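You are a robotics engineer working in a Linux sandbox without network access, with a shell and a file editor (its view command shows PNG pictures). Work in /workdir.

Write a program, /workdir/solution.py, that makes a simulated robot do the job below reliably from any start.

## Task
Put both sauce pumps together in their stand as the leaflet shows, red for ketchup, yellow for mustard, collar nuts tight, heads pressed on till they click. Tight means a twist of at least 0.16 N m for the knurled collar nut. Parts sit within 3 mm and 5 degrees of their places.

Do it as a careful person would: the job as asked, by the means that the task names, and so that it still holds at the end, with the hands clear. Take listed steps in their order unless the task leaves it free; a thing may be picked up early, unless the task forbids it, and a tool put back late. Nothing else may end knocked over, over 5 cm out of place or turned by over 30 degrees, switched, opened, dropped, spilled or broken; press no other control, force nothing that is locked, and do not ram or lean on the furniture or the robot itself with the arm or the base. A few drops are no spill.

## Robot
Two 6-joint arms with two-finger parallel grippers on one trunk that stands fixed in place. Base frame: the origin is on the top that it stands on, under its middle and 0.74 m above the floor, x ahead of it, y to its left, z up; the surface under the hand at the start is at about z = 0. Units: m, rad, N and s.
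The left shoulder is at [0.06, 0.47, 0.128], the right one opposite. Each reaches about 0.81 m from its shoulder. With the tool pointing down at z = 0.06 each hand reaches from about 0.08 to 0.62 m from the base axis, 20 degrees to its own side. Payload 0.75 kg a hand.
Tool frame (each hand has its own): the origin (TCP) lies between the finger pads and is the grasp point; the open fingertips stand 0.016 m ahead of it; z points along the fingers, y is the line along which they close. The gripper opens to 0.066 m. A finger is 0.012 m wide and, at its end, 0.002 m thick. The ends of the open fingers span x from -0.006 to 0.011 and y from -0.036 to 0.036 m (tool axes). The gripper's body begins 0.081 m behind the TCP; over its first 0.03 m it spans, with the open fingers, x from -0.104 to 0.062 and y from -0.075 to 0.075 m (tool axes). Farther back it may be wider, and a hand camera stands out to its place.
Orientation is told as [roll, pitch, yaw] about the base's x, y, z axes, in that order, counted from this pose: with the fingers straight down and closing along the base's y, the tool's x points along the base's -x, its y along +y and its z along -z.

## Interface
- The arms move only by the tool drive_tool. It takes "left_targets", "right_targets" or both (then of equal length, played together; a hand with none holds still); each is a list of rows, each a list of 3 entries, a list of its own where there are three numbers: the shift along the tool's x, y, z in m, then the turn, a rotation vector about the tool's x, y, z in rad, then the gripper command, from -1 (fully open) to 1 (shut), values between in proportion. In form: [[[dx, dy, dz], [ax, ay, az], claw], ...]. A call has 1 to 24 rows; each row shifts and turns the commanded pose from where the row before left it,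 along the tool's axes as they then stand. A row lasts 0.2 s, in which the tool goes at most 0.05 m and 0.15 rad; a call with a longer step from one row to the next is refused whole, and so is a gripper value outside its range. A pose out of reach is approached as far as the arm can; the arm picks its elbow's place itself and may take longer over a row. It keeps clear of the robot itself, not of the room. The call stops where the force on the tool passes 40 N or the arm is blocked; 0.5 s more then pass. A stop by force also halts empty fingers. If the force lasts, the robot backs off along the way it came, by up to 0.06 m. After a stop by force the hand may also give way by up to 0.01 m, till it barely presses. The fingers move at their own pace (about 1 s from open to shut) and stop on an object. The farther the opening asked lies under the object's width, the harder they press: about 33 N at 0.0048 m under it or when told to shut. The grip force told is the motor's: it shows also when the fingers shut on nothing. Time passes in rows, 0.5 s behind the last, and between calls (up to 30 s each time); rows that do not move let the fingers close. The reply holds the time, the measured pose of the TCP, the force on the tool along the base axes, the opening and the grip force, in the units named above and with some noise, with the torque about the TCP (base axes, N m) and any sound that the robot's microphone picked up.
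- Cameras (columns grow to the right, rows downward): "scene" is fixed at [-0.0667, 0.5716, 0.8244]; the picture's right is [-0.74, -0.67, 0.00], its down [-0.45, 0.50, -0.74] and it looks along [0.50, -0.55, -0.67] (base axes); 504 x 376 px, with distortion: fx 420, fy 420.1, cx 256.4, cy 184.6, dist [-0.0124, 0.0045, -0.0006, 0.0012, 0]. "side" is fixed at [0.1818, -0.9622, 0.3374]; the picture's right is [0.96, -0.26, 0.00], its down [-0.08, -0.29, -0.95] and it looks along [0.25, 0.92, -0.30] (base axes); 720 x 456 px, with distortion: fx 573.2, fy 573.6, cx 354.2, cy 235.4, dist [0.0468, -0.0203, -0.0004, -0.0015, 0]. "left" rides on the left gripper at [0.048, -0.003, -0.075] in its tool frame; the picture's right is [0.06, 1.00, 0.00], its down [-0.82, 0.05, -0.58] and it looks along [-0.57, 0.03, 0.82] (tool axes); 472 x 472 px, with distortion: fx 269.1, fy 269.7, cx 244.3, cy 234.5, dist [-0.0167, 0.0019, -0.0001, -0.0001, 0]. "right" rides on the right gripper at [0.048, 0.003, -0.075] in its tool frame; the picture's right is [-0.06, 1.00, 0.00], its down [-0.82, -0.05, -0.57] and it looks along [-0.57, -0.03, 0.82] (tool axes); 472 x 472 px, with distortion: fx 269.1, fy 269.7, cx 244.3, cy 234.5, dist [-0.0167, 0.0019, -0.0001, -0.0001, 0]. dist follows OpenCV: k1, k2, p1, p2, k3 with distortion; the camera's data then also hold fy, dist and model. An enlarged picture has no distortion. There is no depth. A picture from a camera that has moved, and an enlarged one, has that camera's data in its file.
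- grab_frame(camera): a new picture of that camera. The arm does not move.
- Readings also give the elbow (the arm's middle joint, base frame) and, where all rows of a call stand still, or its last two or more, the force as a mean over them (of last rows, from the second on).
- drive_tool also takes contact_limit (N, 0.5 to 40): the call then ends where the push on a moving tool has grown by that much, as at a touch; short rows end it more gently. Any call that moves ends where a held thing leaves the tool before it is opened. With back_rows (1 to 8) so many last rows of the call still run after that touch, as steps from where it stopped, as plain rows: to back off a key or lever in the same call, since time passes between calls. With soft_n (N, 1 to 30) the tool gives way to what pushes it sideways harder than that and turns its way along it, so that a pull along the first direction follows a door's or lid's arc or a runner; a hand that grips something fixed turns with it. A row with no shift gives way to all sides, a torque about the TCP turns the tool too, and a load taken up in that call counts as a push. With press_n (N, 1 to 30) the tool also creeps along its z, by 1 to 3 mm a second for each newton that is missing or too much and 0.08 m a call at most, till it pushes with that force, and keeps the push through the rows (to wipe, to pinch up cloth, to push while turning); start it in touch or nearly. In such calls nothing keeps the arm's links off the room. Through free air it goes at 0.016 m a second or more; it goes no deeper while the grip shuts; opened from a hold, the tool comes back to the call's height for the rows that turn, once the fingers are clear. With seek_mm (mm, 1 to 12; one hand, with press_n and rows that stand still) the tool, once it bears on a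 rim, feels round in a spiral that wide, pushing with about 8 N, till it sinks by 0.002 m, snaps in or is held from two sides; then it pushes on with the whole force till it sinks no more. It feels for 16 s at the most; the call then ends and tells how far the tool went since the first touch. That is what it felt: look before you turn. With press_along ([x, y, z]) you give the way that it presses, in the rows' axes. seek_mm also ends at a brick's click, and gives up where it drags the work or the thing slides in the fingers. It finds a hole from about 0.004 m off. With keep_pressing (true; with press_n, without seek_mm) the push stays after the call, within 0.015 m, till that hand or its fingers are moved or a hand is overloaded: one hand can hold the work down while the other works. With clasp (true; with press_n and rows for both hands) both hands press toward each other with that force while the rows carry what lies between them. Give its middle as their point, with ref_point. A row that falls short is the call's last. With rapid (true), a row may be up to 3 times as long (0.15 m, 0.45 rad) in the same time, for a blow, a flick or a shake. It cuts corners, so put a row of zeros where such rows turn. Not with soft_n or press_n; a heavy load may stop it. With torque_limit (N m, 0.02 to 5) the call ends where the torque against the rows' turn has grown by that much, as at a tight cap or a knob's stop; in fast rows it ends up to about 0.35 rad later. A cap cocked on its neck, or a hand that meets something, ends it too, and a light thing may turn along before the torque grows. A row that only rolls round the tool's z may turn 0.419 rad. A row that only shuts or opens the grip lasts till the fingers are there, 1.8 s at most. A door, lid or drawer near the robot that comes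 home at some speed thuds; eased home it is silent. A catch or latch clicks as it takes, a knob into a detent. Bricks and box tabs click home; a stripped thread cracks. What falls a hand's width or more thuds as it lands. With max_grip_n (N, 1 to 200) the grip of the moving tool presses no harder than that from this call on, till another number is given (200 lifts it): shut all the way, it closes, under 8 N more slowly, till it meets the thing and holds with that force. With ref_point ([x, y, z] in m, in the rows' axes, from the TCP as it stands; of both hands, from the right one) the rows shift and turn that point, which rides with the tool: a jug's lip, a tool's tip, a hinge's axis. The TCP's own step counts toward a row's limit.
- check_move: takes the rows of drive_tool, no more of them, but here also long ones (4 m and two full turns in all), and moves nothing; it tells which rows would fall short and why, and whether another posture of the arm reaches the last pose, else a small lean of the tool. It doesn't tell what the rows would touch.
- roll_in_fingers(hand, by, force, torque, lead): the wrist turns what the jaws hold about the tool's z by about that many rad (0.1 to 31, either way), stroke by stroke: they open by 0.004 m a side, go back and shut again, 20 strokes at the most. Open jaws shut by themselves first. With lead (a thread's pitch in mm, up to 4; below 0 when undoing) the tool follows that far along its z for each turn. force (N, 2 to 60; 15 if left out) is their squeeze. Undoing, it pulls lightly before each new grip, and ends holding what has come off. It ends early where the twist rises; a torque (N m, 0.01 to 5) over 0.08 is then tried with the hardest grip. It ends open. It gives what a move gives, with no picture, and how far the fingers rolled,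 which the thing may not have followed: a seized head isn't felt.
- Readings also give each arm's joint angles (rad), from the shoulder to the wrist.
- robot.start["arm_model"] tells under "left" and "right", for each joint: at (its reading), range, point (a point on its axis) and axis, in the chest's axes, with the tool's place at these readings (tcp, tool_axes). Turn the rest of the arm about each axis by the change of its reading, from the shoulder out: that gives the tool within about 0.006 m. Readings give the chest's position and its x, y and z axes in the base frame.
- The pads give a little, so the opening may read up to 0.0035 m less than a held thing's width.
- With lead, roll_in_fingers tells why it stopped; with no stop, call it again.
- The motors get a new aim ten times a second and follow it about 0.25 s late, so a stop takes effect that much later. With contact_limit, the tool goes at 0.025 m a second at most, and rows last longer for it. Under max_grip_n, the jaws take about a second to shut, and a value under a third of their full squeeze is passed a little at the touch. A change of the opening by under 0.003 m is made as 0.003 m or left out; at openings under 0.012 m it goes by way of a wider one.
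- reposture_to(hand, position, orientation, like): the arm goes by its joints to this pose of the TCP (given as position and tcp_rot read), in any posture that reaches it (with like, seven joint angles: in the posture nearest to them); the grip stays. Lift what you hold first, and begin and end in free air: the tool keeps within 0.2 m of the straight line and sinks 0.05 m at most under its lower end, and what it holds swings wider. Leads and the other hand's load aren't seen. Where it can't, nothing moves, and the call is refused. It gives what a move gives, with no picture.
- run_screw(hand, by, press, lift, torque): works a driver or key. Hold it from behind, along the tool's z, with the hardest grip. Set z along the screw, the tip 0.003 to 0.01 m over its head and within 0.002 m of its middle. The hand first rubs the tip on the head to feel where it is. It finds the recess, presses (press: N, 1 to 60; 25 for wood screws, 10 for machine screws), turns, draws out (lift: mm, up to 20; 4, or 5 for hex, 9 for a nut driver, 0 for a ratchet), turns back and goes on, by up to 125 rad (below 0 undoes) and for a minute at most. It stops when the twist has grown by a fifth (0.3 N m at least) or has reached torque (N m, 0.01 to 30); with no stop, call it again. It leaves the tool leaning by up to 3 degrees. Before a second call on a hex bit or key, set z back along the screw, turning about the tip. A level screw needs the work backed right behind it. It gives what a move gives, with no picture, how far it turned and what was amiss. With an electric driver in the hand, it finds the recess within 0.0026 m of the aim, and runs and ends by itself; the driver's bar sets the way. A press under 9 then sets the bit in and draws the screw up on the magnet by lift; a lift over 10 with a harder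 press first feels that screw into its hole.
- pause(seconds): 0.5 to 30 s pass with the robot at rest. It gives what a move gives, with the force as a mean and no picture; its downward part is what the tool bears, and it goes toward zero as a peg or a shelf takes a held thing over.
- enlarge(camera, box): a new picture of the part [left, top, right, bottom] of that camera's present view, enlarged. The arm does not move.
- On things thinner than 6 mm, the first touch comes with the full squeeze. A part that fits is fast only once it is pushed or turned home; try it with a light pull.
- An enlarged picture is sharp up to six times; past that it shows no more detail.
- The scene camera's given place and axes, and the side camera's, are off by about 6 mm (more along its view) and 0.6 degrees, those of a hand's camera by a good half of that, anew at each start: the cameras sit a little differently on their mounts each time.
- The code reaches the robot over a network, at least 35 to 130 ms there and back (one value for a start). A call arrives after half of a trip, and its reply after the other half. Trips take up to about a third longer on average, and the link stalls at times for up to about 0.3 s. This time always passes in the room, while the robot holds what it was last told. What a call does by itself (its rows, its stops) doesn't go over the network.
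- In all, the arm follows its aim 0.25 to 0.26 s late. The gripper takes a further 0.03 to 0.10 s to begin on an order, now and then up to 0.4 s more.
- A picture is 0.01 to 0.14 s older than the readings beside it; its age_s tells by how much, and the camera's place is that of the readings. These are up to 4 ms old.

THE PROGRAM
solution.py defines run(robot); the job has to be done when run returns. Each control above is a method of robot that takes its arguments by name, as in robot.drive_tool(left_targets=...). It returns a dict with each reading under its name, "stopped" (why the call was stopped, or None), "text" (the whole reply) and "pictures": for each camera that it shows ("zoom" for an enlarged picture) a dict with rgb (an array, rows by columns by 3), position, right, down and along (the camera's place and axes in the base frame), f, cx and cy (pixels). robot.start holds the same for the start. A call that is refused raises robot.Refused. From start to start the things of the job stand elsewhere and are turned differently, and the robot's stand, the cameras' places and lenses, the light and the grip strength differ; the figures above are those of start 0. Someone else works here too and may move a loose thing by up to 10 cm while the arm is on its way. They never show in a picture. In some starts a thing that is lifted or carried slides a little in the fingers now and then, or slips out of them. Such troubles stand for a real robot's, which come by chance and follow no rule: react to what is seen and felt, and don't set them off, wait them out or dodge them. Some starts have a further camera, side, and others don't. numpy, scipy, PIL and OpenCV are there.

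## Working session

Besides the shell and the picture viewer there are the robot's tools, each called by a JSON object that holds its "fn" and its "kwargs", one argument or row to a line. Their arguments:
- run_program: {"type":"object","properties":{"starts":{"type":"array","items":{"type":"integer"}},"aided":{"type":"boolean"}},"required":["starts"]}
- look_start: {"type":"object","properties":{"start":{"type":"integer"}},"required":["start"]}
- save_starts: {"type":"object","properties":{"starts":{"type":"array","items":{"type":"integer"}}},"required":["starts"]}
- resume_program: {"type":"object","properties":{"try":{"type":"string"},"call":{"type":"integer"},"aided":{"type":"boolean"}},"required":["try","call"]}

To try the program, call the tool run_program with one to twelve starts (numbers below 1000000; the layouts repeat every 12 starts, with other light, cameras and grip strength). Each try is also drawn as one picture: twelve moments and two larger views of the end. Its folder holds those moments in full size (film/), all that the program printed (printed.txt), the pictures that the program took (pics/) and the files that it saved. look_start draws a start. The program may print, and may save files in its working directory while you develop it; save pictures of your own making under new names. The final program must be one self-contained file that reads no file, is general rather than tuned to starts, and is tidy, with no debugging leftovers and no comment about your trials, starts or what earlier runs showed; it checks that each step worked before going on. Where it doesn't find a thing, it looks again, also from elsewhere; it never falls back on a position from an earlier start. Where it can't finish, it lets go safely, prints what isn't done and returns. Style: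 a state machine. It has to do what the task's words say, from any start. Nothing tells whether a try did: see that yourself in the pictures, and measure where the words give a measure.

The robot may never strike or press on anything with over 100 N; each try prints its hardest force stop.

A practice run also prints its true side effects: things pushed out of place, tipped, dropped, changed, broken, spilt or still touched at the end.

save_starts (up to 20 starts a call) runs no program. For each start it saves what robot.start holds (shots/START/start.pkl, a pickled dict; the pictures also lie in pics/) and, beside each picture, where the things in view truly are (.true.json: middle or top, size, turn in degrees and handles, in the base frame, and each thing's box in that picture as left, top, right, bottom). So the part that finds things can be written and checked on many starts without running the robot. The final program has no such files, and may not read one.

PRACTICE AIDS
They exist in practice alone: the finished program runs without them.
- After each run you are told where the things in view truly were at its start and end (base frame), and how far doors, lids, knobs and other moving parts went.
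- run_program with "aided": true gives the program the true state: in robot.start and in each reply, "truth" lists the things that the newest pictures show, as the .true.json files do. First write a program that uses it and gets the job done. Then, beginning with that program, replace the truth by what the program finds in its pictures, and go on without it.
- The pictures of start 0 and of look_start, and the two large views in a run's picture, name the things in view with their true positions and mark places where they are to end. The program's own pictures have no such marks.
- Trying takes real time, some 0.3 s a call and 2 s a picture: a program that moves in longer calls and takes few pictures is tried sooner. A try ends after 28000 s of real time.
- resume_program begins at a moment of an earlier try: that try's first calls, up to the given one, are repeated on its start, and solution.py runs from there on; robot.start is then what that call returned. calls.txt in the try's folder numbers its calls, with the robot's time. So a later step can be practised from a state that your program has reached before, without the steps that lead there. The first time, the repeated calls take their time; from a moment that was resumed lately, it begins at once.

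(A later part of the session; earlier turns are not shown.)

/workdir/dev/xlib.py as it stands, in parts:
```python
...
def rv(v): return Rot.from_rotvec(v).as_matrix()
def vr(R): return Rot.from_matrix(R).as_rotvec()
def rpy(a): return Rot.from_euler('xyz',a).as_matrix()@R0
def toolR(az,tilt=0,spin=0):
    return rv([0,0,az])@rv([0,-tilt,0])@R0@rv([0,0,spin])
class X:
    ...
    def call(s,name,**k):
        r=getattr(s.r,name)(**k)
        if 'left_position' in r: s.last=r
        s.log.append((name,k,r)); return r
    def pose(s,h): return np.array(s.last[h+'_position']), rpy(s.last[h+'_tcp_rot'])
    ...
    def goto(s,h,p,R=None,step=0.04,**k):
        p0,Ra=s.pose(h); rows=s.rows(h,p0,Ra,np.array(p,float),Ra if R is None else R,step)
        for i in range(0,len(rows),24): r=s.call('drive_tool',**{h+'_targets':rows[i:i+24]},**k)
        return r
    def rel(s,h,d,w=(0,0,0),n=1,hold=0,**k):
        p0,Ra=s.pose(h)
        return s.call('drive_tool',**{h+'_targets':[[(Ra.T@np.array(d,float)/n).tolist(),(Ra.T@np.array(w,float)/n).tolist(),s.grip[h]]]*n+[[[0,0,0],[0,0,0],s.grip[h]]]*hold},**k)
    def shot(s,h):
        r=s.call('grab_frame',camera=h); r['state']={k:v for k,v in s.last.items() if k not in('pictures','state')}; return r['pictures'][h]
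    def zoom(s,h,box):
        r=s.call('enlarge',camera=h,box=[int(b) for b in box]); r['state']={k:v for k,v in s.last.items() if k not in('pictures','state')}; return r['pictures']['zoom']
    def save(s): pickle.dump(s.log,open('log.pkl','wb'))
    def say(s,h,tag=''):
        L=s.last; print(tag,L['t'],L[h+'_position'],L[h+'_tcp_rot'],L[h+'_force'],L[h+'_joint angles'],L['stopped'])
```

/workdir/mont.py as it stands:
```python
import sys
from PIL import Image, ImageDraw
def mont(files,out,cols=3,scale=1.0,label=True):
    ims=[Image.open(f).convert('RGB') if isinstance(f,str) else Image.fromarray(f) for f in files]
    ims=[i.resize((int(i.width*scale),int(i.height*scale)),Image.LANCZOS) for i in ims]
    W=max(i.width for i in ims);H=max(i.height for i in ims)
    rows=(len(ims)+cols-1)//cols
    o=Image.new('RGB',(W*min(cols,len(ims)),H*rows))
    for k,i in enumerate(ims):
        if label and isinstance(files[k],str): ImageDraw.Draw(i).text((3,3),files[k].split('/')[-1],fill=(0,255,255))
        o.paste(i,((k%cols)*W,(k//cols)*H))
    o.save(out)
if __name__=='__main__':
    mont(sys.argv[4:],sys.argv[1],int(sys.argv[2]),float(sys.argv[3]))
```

View /workdir/v/a.png

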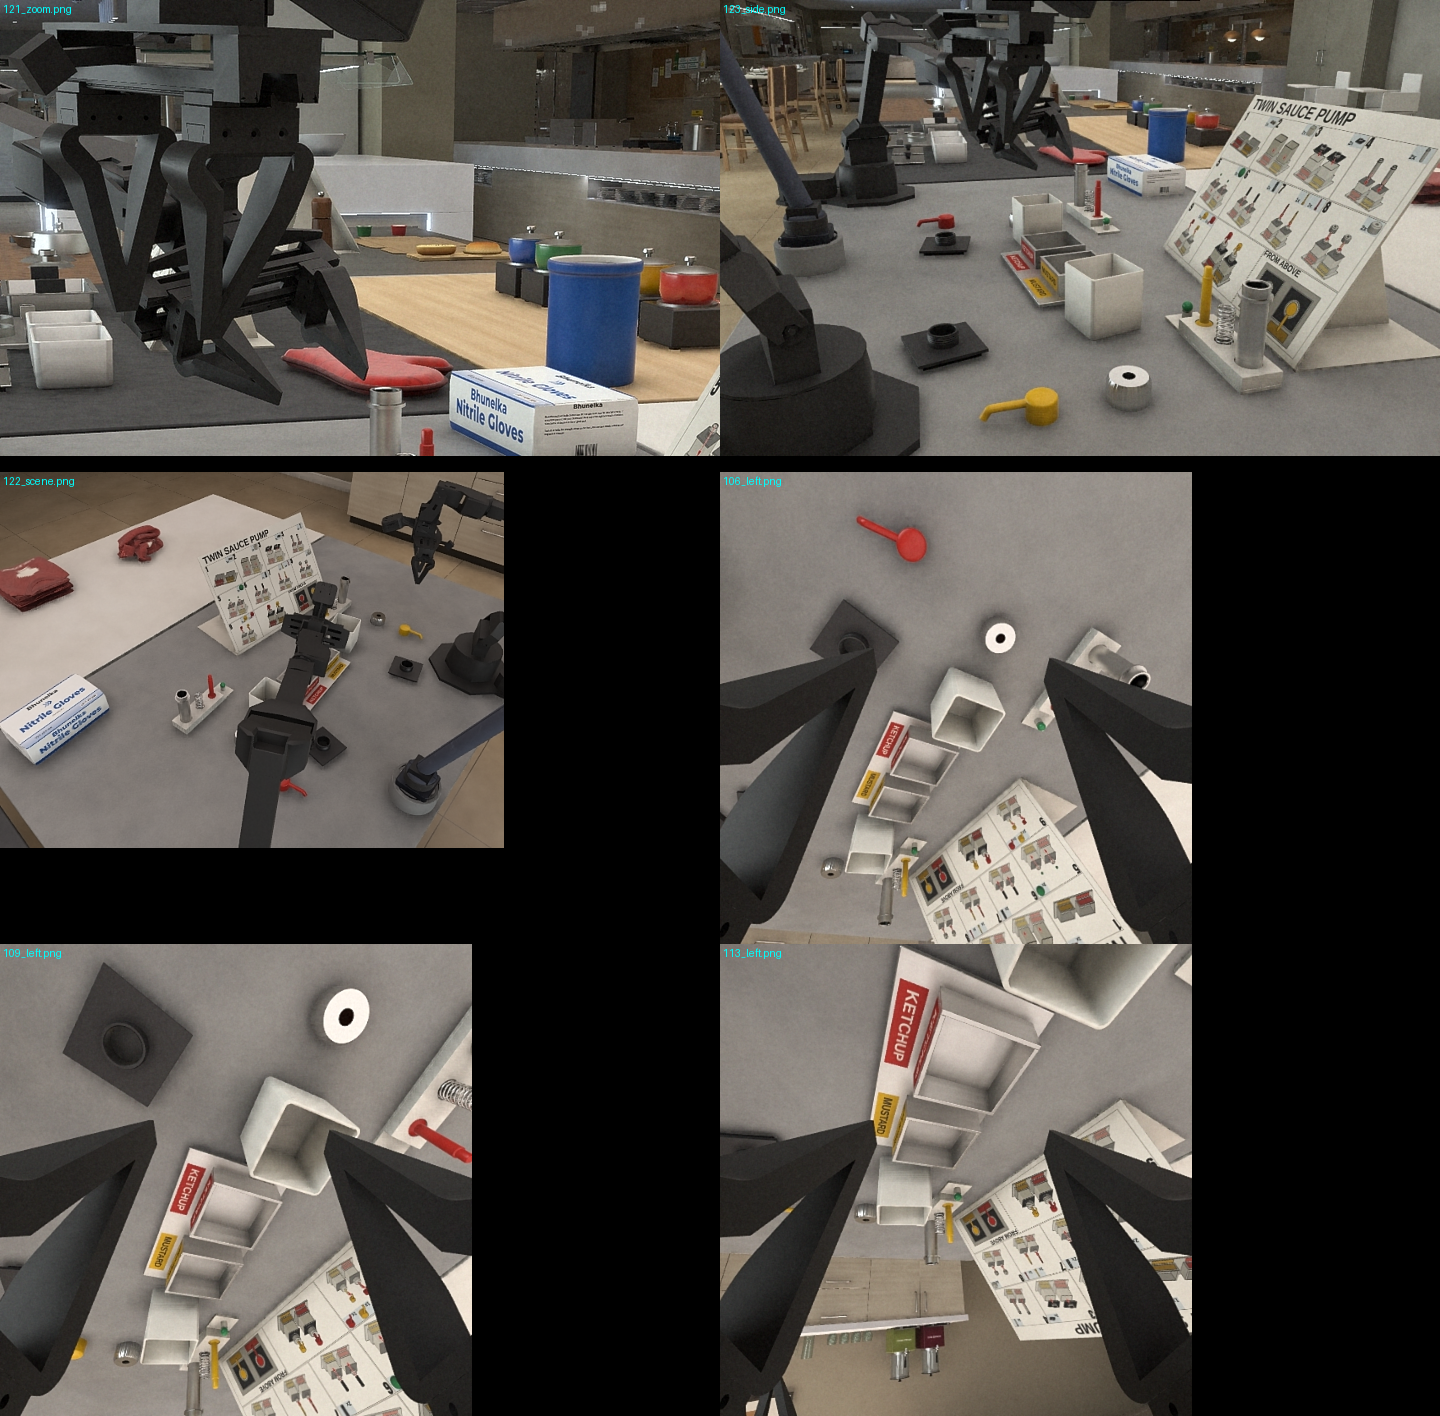

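```bash
cd /workdir; cat > dev/a1.py <<'EOF'
import sys; sys.path.insert(0,'dev')
from xlib import *
np.set_printoptions(precision=1,suppress=True,linewidth=200)
log=pickle.load(open(sys.argv[1]+'/log.pkl','rb'))
st=log[0][2]
cmd={h:[np.array(st[h+'_position']),rpy(st[h+'_tcp_rot'])] for h in('left','right')}
def fk(h,q):
    m=st['arm_model'][h]; p=np.array(m['tcp']); R=np.array(m['tool_axes']).T
    for i in range(6,-1,-1):
        Q=rv(np.array(m['axis'][i])*(q[i]-m['at'][i])); c=np.array(m['point'][i]); p=c+Q@(p-c); R=Q@R
    return p+np.array([0,0,.128]),R
for i,(n,k,r) in enumerate(log):
    if n=='drive_tool':
        for h in cmd:
            for d,w,g in k.get(h+'_targets',[]):
                cmd[h][0]=cmd[h][0]+cmd[h][1]@np.array(d); cmd[h][1]=cmd[h][1]@rv(w); H=h
    if n=='pause' and i>34:
        h=H; p=np.array(r[h+'_position']); R=rpy(r[h+'_tcp_rot'])
        pf,Rf=fk(h,r[h+'_joint angles'])
        print(i,h,p*1000,'err',(p-cmd[h][0])*1000,np.degrees(vr(R@cmd[h][1].T)),'F',r[h+'_mean force'],'fk',(pf-p)*1000,np.degrees(vr(Rf@R.T)))
EOF
python3 dev/a1.py runs/004_start0
```

```text
36 right [ 216.8 -253.6  279.2] err [-1.7 -2.6 -1.3] [-0.3 -0.   0.1] F [-2.2, -3.44, -4.35] fk [-0.1 -0.  -0.3] [-0.   0.  -0.1]
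39 right [ 271.7 -216.   203.7] err [-0.   1.   2.3] [ 0.  -0.6  0.3] F [0.33, 0.8, 3.28] fk [-0.   0.1 -0.2] [ 0.  0. -0.]
42 right [ 328.8 -174.4  156.2] err [-1.  -3.1 -0.9] [-0.8  0.1  0.3] F [-4.66, -4.99, -1.52] fk [-0.1  0.  -0. ] [ 0. -0. -0.]
45 right [ 331.5 -169.8  158.2] err [ 0.5 -2.8 -2.8] [-0.8  0.   0.1] F [-3.64, -4.52, -2.38] fk [ 0.  -0.4 -0.3] [-0.1 -0.  -0. ]
48 right [ 329.3 -168.7  159.3] err [-0.2 -1.5 -3.5] [-1.   0.  -0.2] F [-0.52, -1.23, -0.4] fk [ 0.1 -0.6 -0.2] [-0.   0.1 -0. ]
51 right [ 329.9 -169.3  159.5] err [-0.3 -0.8 -4. ] [-1.   0.4  0.1] F [-0.6, -0.56, -0.98] fk [-0.1  0.1 -0.4] [-0. -0.  0.]
54 right [ 331.3 -169.6  159.6] err [ 1.  -0.4 -4.4] [-1.1  0.3 -0.1] F [1.22, 1.23, 0.0] fk [-0.3 -0.1 -0.5] [-0.  -0.   0.1]
57 right [ 329.8 -168.6  158.7] err [ 0.8  1.  -5.6] [-1.1  0.5 -0.2] F [4.88, 5.71, 1.06] fk [-0.1  0.1  0.4] [ 0.1 -0.   0. ]
60 right [ 330.3 -170.5  160.9] err [ 1.1  0.6 -4.7] [-1.3  0.1  0.1] F [4.41, 5.03, 0.4] fk [ 0.  -0.1 -0.6] [-0.1  0.1 -0. ]
63 right [ 328.  -172.9  162. ] err [-0.9 -2.4 -2.7] [-0.6 -0.1  0.1] F [-3.92, -4.66, -2.4] fk [-0.  -0.1 -0.5] [-0.1  0.  -0. ]
66 right [ 331.3 -170.2  160.4] err [ 0.4 -2.6 -2.3] [-0.5 -0.  -0.2] F [-4.69, -5.51, -2.62] fk [ 0.2  0.1 -0.4] [-0.1  0.1 -0.1]
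69 right [358.1 -85.5 159.9] err [-1.3  1.8 -3.2] [-0.5 -0.  -0.1] F [-6.19, -8.44, -3.3] fk [-0.1 -0.3 -0.6] [-0.1  0.1 -0. ]
72 right [361.3 -90.3 242.7] err [-0.1  2.3 -0.4] [-0.5 -0.2 -0.2] F [-7.46, -9.67, -6.35] fk [-0.1  0.  -0.4] [-0.1  0.   0.1]
75 right [362.2 -89.7 149.6] err [  2.4   1.9 -10.8] [-1.3  0.5 -0.3] F [7.81, 9.84, 2.01] fk [ 0.5 -0.3 -0.1] [-0.1 -0.1 -0. ]
78 right [199.8 -99.8 200.1] err [ 2.6  4.1 -9. ] [-1.3 -0.1  0.1] F [3.14, 7.77, 0.92] fk [0.1 0.3 0. ] [-0.  -0.1 -0. ]
81 right [ 247.4 -301.4  152.3] err [ 0.4  1.6 -2.3] [-0.5 -0.1 -0.2] F [3.59, 3.68, 2.31] fk [-0.1  0.  -0.4] [-0.1  0.   0. ]
84 right [ 399.1 -302.4  200.8] err [-0.6 -0.9 -1.2] [-0.1  0.1 -0.2] F [-6.22, -2.85, -3.3] fk [-0.3  0.2  0. ] [-0.1  0.   0.1]
87 right [ 253.2 -396.9  271. ] err [2.5 2.7 0.3] [ 0.  -0.1  0.1] F [4.58, 1.95, 2.77] fk [-0.  -0.1  0.1] [ 0.  -0.1 -0. ]
90 left [248.3 149.5 278.7] err [-1.3 -0.7 -1.3] [ 0.8 -0.3  0.5] F [-1.99, 3.77, -2.37] fk [ 0.4 -0.1 -0.2] [ 0.   0.  -0.1]
93 left [281.3  52.5 199.4] err [ 1.2  3.2 -3.2] [ 0.9 -0.4  0.3] F [-3.72, 7.18, -2.28] fk [ 0.2 -0.3 -0.1] [-0.  -0.   0.1]
96 left [320.3 -24.6 187.5] err [  1.9  -1.2 -16.6] [ 2.1  0.1 -0.1] F [5.63, -9.77, 1.64] fk [ 0.   0.2 -0.3] [0. 0. 0.]
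99 left [355.9 -79.3 216.3] err [-2.3 -1.1 -2.3] [ 1.  -0.4 -0.2] F [-0.95, 2.09, 1.69] fk [ 0.3 -0.1 -0.2] [0.  0.1 0. ]
102 left [ 380.5 -118.7  196.4] err [-1.8  0.4 -6.5] [ 1.3 -0.1 -0.2] F [-4.41, 7.05, -0.05] fk [-0.5 -0.5 -0.8] [ 0.1  0.  -0.1]
108 left [360.5 -80.1 150.2] err [-1.1  1.5 -5.4] [ 0.9 -0.3 -0.2] F [-4.55, 7.91, -1.14] fk [0.2 0.  0.5] [-0.1 -0.   0. ]
111 left [323.  -20.2 188.4] err [  1.9   0.7 -16.3] [1.7 0.1 0.1] F [4.06, -7.58, -0.24] fk [ 0.1 -0.   0. ] [-0. -0.  0.]
114 left [198.8   1.6 197.6] err [  0.7   1.6 -17.9] [ 2.3 -0.3 -0.1] F [0.74, -2.44, -3.28] fk [ 0.2 -0.4  0.8] [-0.1 -0.  -0.1]
117 left [280.9  48.2 213.1] err [ 1.7 -0.4 -2.5] [ 0.6 -0.6  0.1] F [-4.12, 8.05, -3.64] fk [ 0.4 -0.2  0.4] [-0.1 -0.   0. ]
120 left [250.  145.9 275.5] err [ 0.8 -5.3 -6.3] [ 0.9 -0.  -0.1] F [3.71, -6.82, 2.58] fk [ 0.2  0.2 -0.2] [0.  0.  0.1]
```

```bash
cd /workdir; cat > dev/e2.py <<'EOF'
def proj(p,X):
    d=np.array(X)-p['position']; z=d@p['along']
    return p['cx']+p['f']*(d@p['right'])/z, p['cy']+p['f']*(d@p['down'])/z, z
def run(robot):
    x=X(robot)
    try:
        h='right'; sh=np.array([0.06,-0.47])
        for name,T,size,views in [
            ('rack',(0.5,-0.42,0.05),0.22,[(0.06,0.16,0,0),(0.08,0.14,0.5,0)]),
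            ('piston',(0.5,-0.39,0.085),0.06,[(-0.045,0.15,0,0),(0.02,0.135,0,0),(0.04,0.125,0.6,0)]),
            ('barrel',(0.502,-0.486,0.10),0.07,[(-0.045,0.16,0,0),(0.02,0.15,0,0),(0.05,0.14,0.6,0)]),
            ('nut',(0.365,-0.489,0.013),0.09,[(-0.04,0.1,0,0),(0.03,0.08,0,0)]),
            ('head',(0.25,-0.50,0.013),0.13,[(-0.04,0.1,0,0)]),
            ('lid',(0.191,-0.341,0.014),0.15,[(-0.04,0.12,0,0),(0.02,0.1,0,0)]),
            ('jar',(0.391,-0.323,0.06),0.17,[(-0.04,0.16,0,0),(0.04,0.14,0,0)]),
            ('stand',(0.375,-0.144,0.02),0.29,[(-0.04,0.2,0,-0.8),(0.04,0.14,0,0.7),(0.04,0.14,0,0),(0.04,0.14,0,-0.8)]),
            ]:
            T=np.array(T); az=np.arctan2(T[1]-sh[1],T[0]-sh[0])
            for back,z,t,sp in views:
                R=toolR(az,t,sp); u=R[:,0].copy(); u[2]=0; u/=np.linalg.norm(u)
                p=T+back*u; p[2]=z
                cur=x.pose(h)[0]
                if np.linalg.norm(cur[:2]-p[:2])>0.1: x.goto(h,[cur[0],cur[1],0.18]); x.goto(h,[p[0],p[1],0.18],R)
                x.goto(h,p,R); x.call('pause',seconds=0.5)
                P=x.shot(h); u,v,d=proj(P,T); w=min(470,max(80,P['f']*size/d))
                u=np.clip(u,w/2+1,471-w/2); v=np.clip(v,w/2+1,471-w/2)
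                x.zoom(h,[u-w/2,v-w/2,u+w/2,v+w/2])
        x.goto(h,[0.3,-0.3,0.2])
        x.grip[h]=1; x.rel(h,[0,0,0],hold=5); x.shot(h); x.zoom(h,[170,130,320,280]); x.say(h)
        x.zoom('side',[200,0,500,250])
    finally: x.save()
EOF
cat dev/xlib.py dev/e2.py > solution.py
```

```text
(no output)
```

{"fn": "run_program", "kwargs": {
  "starts": [0],
  "aided": true
}}

```text
start 0: the program ran to its end; ended at 71 s after 93 calls; force stops 0; side effects: none; picture: runs/005_start0/film.png
truly, at the start (base frame, m): pump stand middle [0.375, -0.144, 0.021], turned -85.0 degrees; sauce jar middle [0.378, 0.032, 0.04], turned -84.0 degrees; jar lid middle [0.213, 0.03, 0.014], turned -100.0 degrees; pump barrel middle [0.508, 0.196, 0.057], turned -85.0 degrees; valve ball middle [0.52, 0.056, 0.022], turned -85.0 degrees; pump spring middle [0.512, 0.146, 0.033], turned -85.0 degrees; red piston middle [0.516, 0.1, 0.049], turned -85.0 degrees; sauce jar middle [0.391, -0.323, 0.04], turned -77.0 degrees; jar lid middle [0.191, -0.341, 0.014], turned -76.0 degrees; pump barrel middle [0.502, -0.486, 0.057], turned -89.0 degrees; valve ball middle [0.498, -0.346, 0.022], turned -89.0 degrees; pump spring middle [0.501, -0.436, 0.033], turned -89.0 degrees; yellow piston middle [0.5, -0.39, 0.049], turned -89.0 degrees; knurled collar nut middle [0.366, 0.139, 0.013], turned -64.0 degrees; red pump head middle [0.2, 0.165, 0.012], turned -80.0 degrees; knurled collar nut middle [0.365, -0.489, 0.013], turned -108.0 degrees
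truly, at the end (base frame, m): pump stand middle [0.375, -0.144, 0.021], turned -85.0 degrees; sauce jar middle [0.378, 0.032, 0.04], turned -84.0 degrees; jar lid middle [0.213, 0.03, 0.014], turned -100.0 degrees; pump barrel middle [0.508, 0.196, 0.057], turned -85.0 degrees; valve ball middle [0.52, 0.056, 0.022], turned -85.0 degrees; pump spring middle [0.512, 0.146, 0.033], turned -85.0 degrees; red piston middle [0.516, 0.1, 0.049], turned -85.0 degrees; sauce jar middle [0.391, -0.323, 0.04], turned -77.0 degrees; jar lid middle [0.191, -0.341, 0.014], turned -76.0 degrees; pump barrel middle [0.502, -0.486, 0.057], turned -89.0 degrees; valve ball middle [0.498, -0.346, 0.022], turned -89.0 degrees; pump spring middle [0.501, -0.436, 0.033], turned -89.0 degrees; yellow piston middle [0.5, -0.39, 0.049], turned -89.0 degrees; knurled collar nut middle [0.366, 0.139, 0.013], turned -64.0 degrees; red pump head middle [0.2, 0.165, 0.012], turned -80.0 degrees; knurled collar nut middle [0.365, -0.489, 0.013], turned -108.0 degrees
 70.5 [0.303, -0.2977, 0.1968] [-0.014, -0.014, 1.602] [3.8, 4.0, 1.4] [0.614, -0.208, 0.0, 1.902, 0.003, 1.428, -0.99] None
```

```bash
cd /workdir; python3 mont.py v/a.png 4 1 $(ls runs/005_start0/pics/*zoom.png | head -12);  python3 mont.py v/b.png 3 1 $(ls runs/005_start0/pics/*zoom.png | tail -n +13 | head -8) $(ls runs/005_start0/pics/*right.png | tail -1)
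```

```text
(no output)
```

View /workdir/v/a.png

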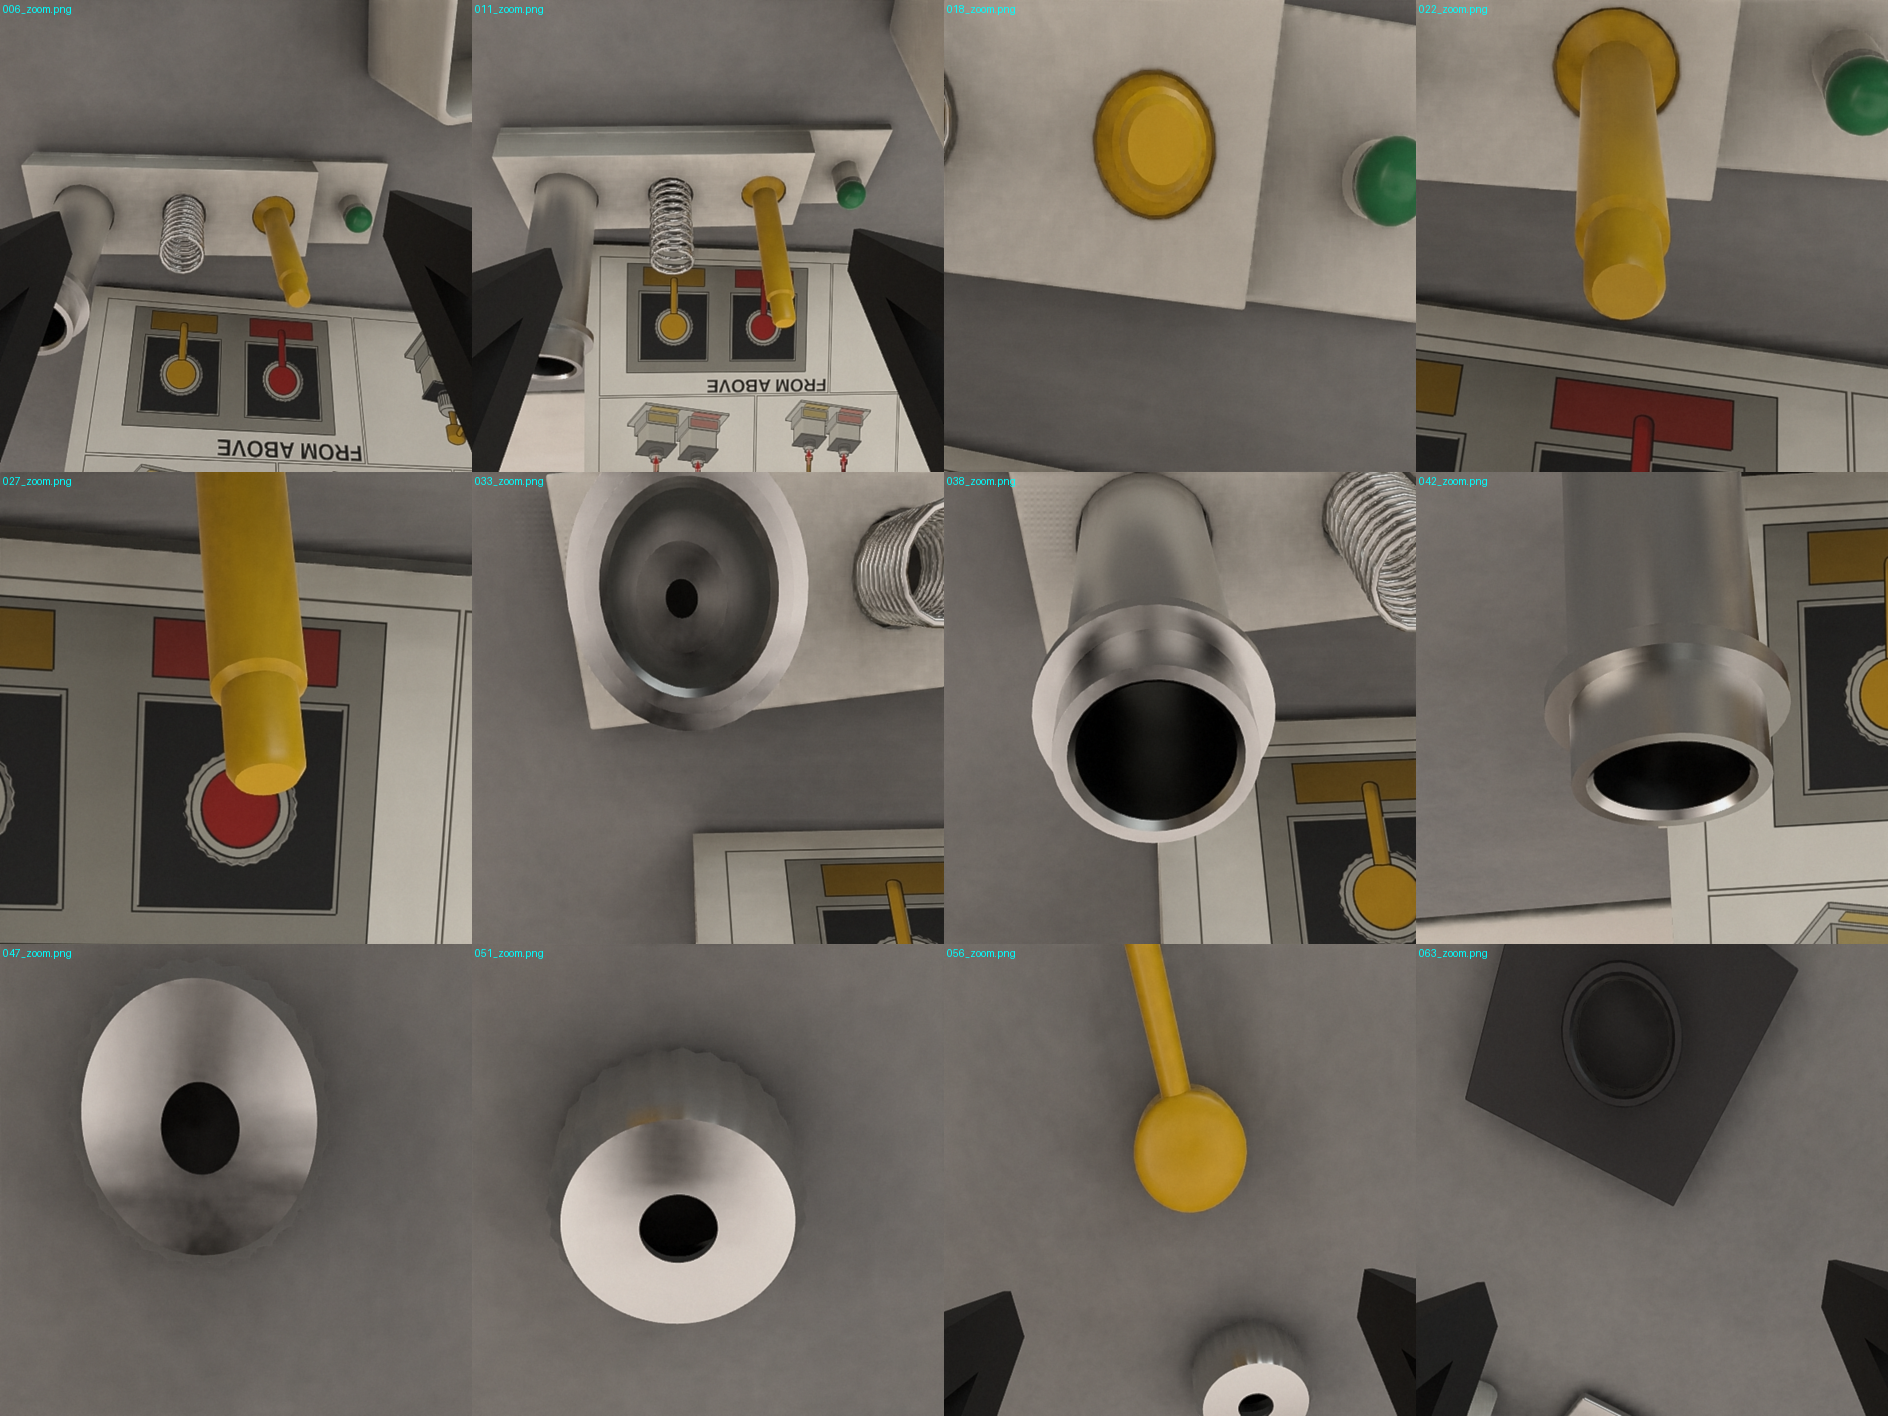

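View /workdir/v/b.png

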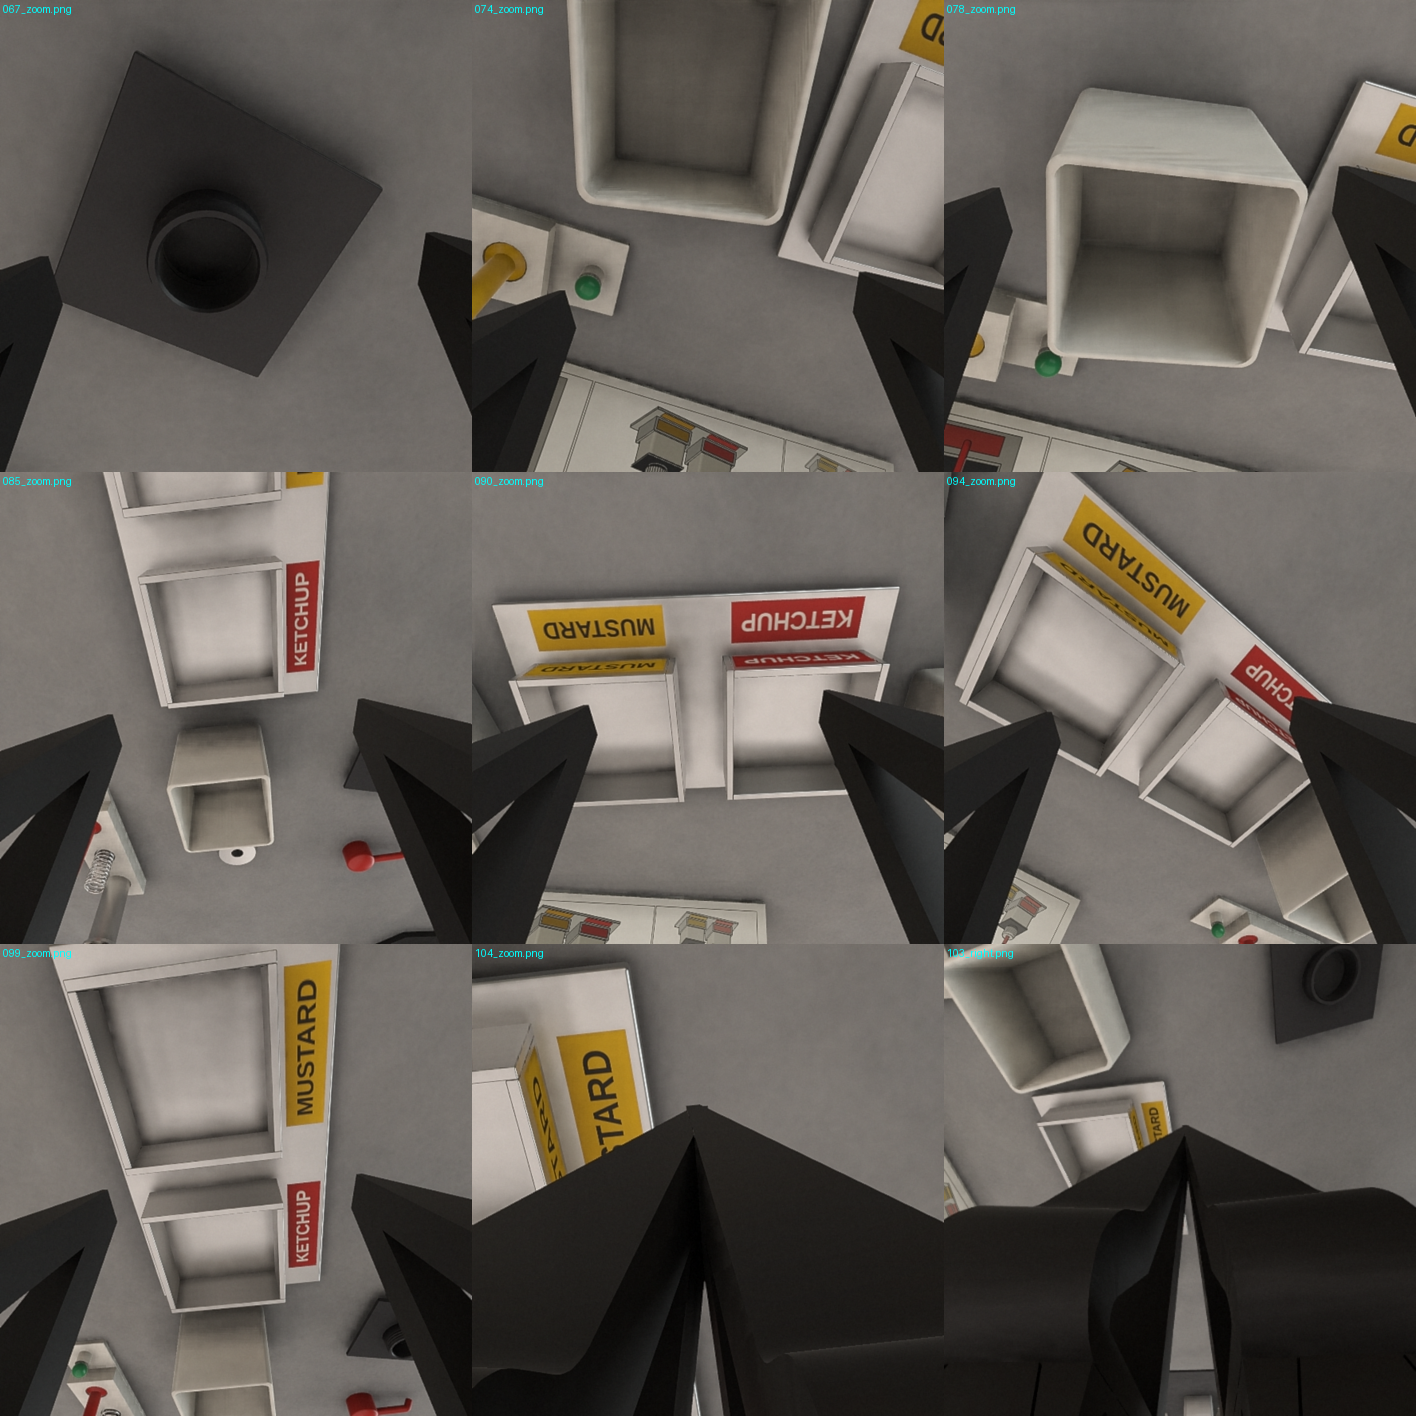

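```bash
cd /workdir
cat > dev/meas1.py <<'EOF'
import sys; sys.path.insert(0,'dev')
from xlib import *
import cv2, json
from PIL import Image
from scipy.optimize import least_squares
np.set_printoptions(precision=1,suppress=True,linewidth=200)
def load(run,name):
    d=json.load(open(f'runs/{run}/pics/{name}.json')); d['rgb']=np.array(Image.open(f'runs/{run}/pics/{name}.png').convert('RGB'))
    d['R']=np.array([d['right'],d['down'],d['along']]).T; d['p']=np.array(d['position']); return d
def pr(d,R,p,X):
    c=(np.atleast_2d(X)-p)@R; return np.c_[d['cx']+d['f']*c[:,0]/c[:,2],d['cy']+d['f']*c[:,1]/c[:,2]]
def bp(d,R,p,uv,z):
    r=R@np.array([(uv[0]-d['cx'])/d['f'],(uv[1]-d['cy'])/d['f'],1]); return p+r*(z-p[2])/r[2]
if __name__=='__main__':
    # hand-picked points, stand frame: x toward mustard, y away from labels
    def pts(a):
        zp,pitch,out,yb,lw,l0,l1=a
        return dict(FM=(.112,-.0655,zp),FK=(-.112,-.0655,zp),BM=(.112,.0655,zp),BK=(-.112,.0655,zp),
          Mfo=(pitch+out,yb-out,.041),Mfi=(pitch-out,yb-out,.041),Mbo=(pitch+out,yb+out,.041),Mbi=(pitch-out,yb+out,.041),
          Kfo=(-pitch-out,yb-out,.041),Kfi=(-pitch+out,yb-out,.041),Kbo=(-pitch-out,yb+out,.041),Kbi=(-pitch+out,yb+out,.041),
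          LMfo=(pitch+lw,l0,zp),LMfi=(pitch-lw,l0,zp),LMbo=(pitch+lw,l1,zp),LMbi=(pitch-lw,l1,zp),
          LKfo=(-pitch-lw,l0,zp),LKfi=(-pitch+lw,l0,zp),LKbo=(-pitch-lw,l1,zp),LKbi=(-pitch+lw,l1,zp))
    obs={'090_zoom':dict(FM=(22,133),FK=(427,116),Mfo=(38,210),Mfi=(203,202),Mbi=(212,330),Kfi=(254,200),Kfo=(417,192),Kbi=(256,327),LMfo=(55,139),LMfi=(191,133),LMbi=(193,173),LMbo=(67,178),LKfi=(260,130),LKfo=(393,125),LKbo=(386,165),LKbi=(260,170)),
         '085_zoom':dict(FK=(318,219),Kbi=(139,105),Kfi=(283,89),Kfo=(283,224),Kbo=(161,235),Mbi=(123,45),Mfi=(281,27),LKfi=(319,89),LKfo=(314,198),LKbo=(287,201),LKbi=(287,92)),
         '099_zoom':dict(Mbo=(64,37),Mfo=(277,6),Mfi=(283,214),Mbi=(127,230),Kbi=(142,275),Kfi=(283,262),Kfo=(285,358),Kbo=(172,368),FK=(320,337),LMfo=(332,17),LMbo=(284,23),LMbi=(287,181),LMfi=(323,176),LKfi=(320,237),LKbi=(287,240),LKbo=(289,324),LKfo=(316,321))}
    D={k:load('005_start0',k) for k in obs}
    Rs=rv([0,0,np.radians(-85)]); ps=np.array([.375,-.144,0])
    def res(x):
        P=pts(x[:7]); o=[]
        for i,k in enumerate(obs):
            e=x[7+6*i:13+6*i]; d=D[k]
            X=np.array([P[n] for n in obs[k]])@Rs.T+ps
            o.append((pr(d,rv(e[3:])@d['R'],d['p']+e[:3],X)-np.array(list(obs[k].values()))).ravel())
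        return np.concatenate(o)
    r=least_squares(res,np.r_[.005,.055,.044,.015,.037,-.06,-.035,np.zeros(18)])
    print(r.x[:7]*1000,np.std(r.fun))
    for i in range(3): e=r.x[7+6*i:13+6*i]; print(e[:3]*1000,np.degrees(e[3:]))
EOF
python3 dev/meas1.py
```

```text
[  8.7  57.   42.7  10.1  37.3 -61.7 -40.1] 0.9882606568709329
[ 0.1 -3.9  0.6] [2.2 1.9 0.4]
[-1.4 -4.5 -2.2] [2.5 1.4 1.7]
[-0.2 -4.3 -3.3] [2.6 1.7 0.5]
```

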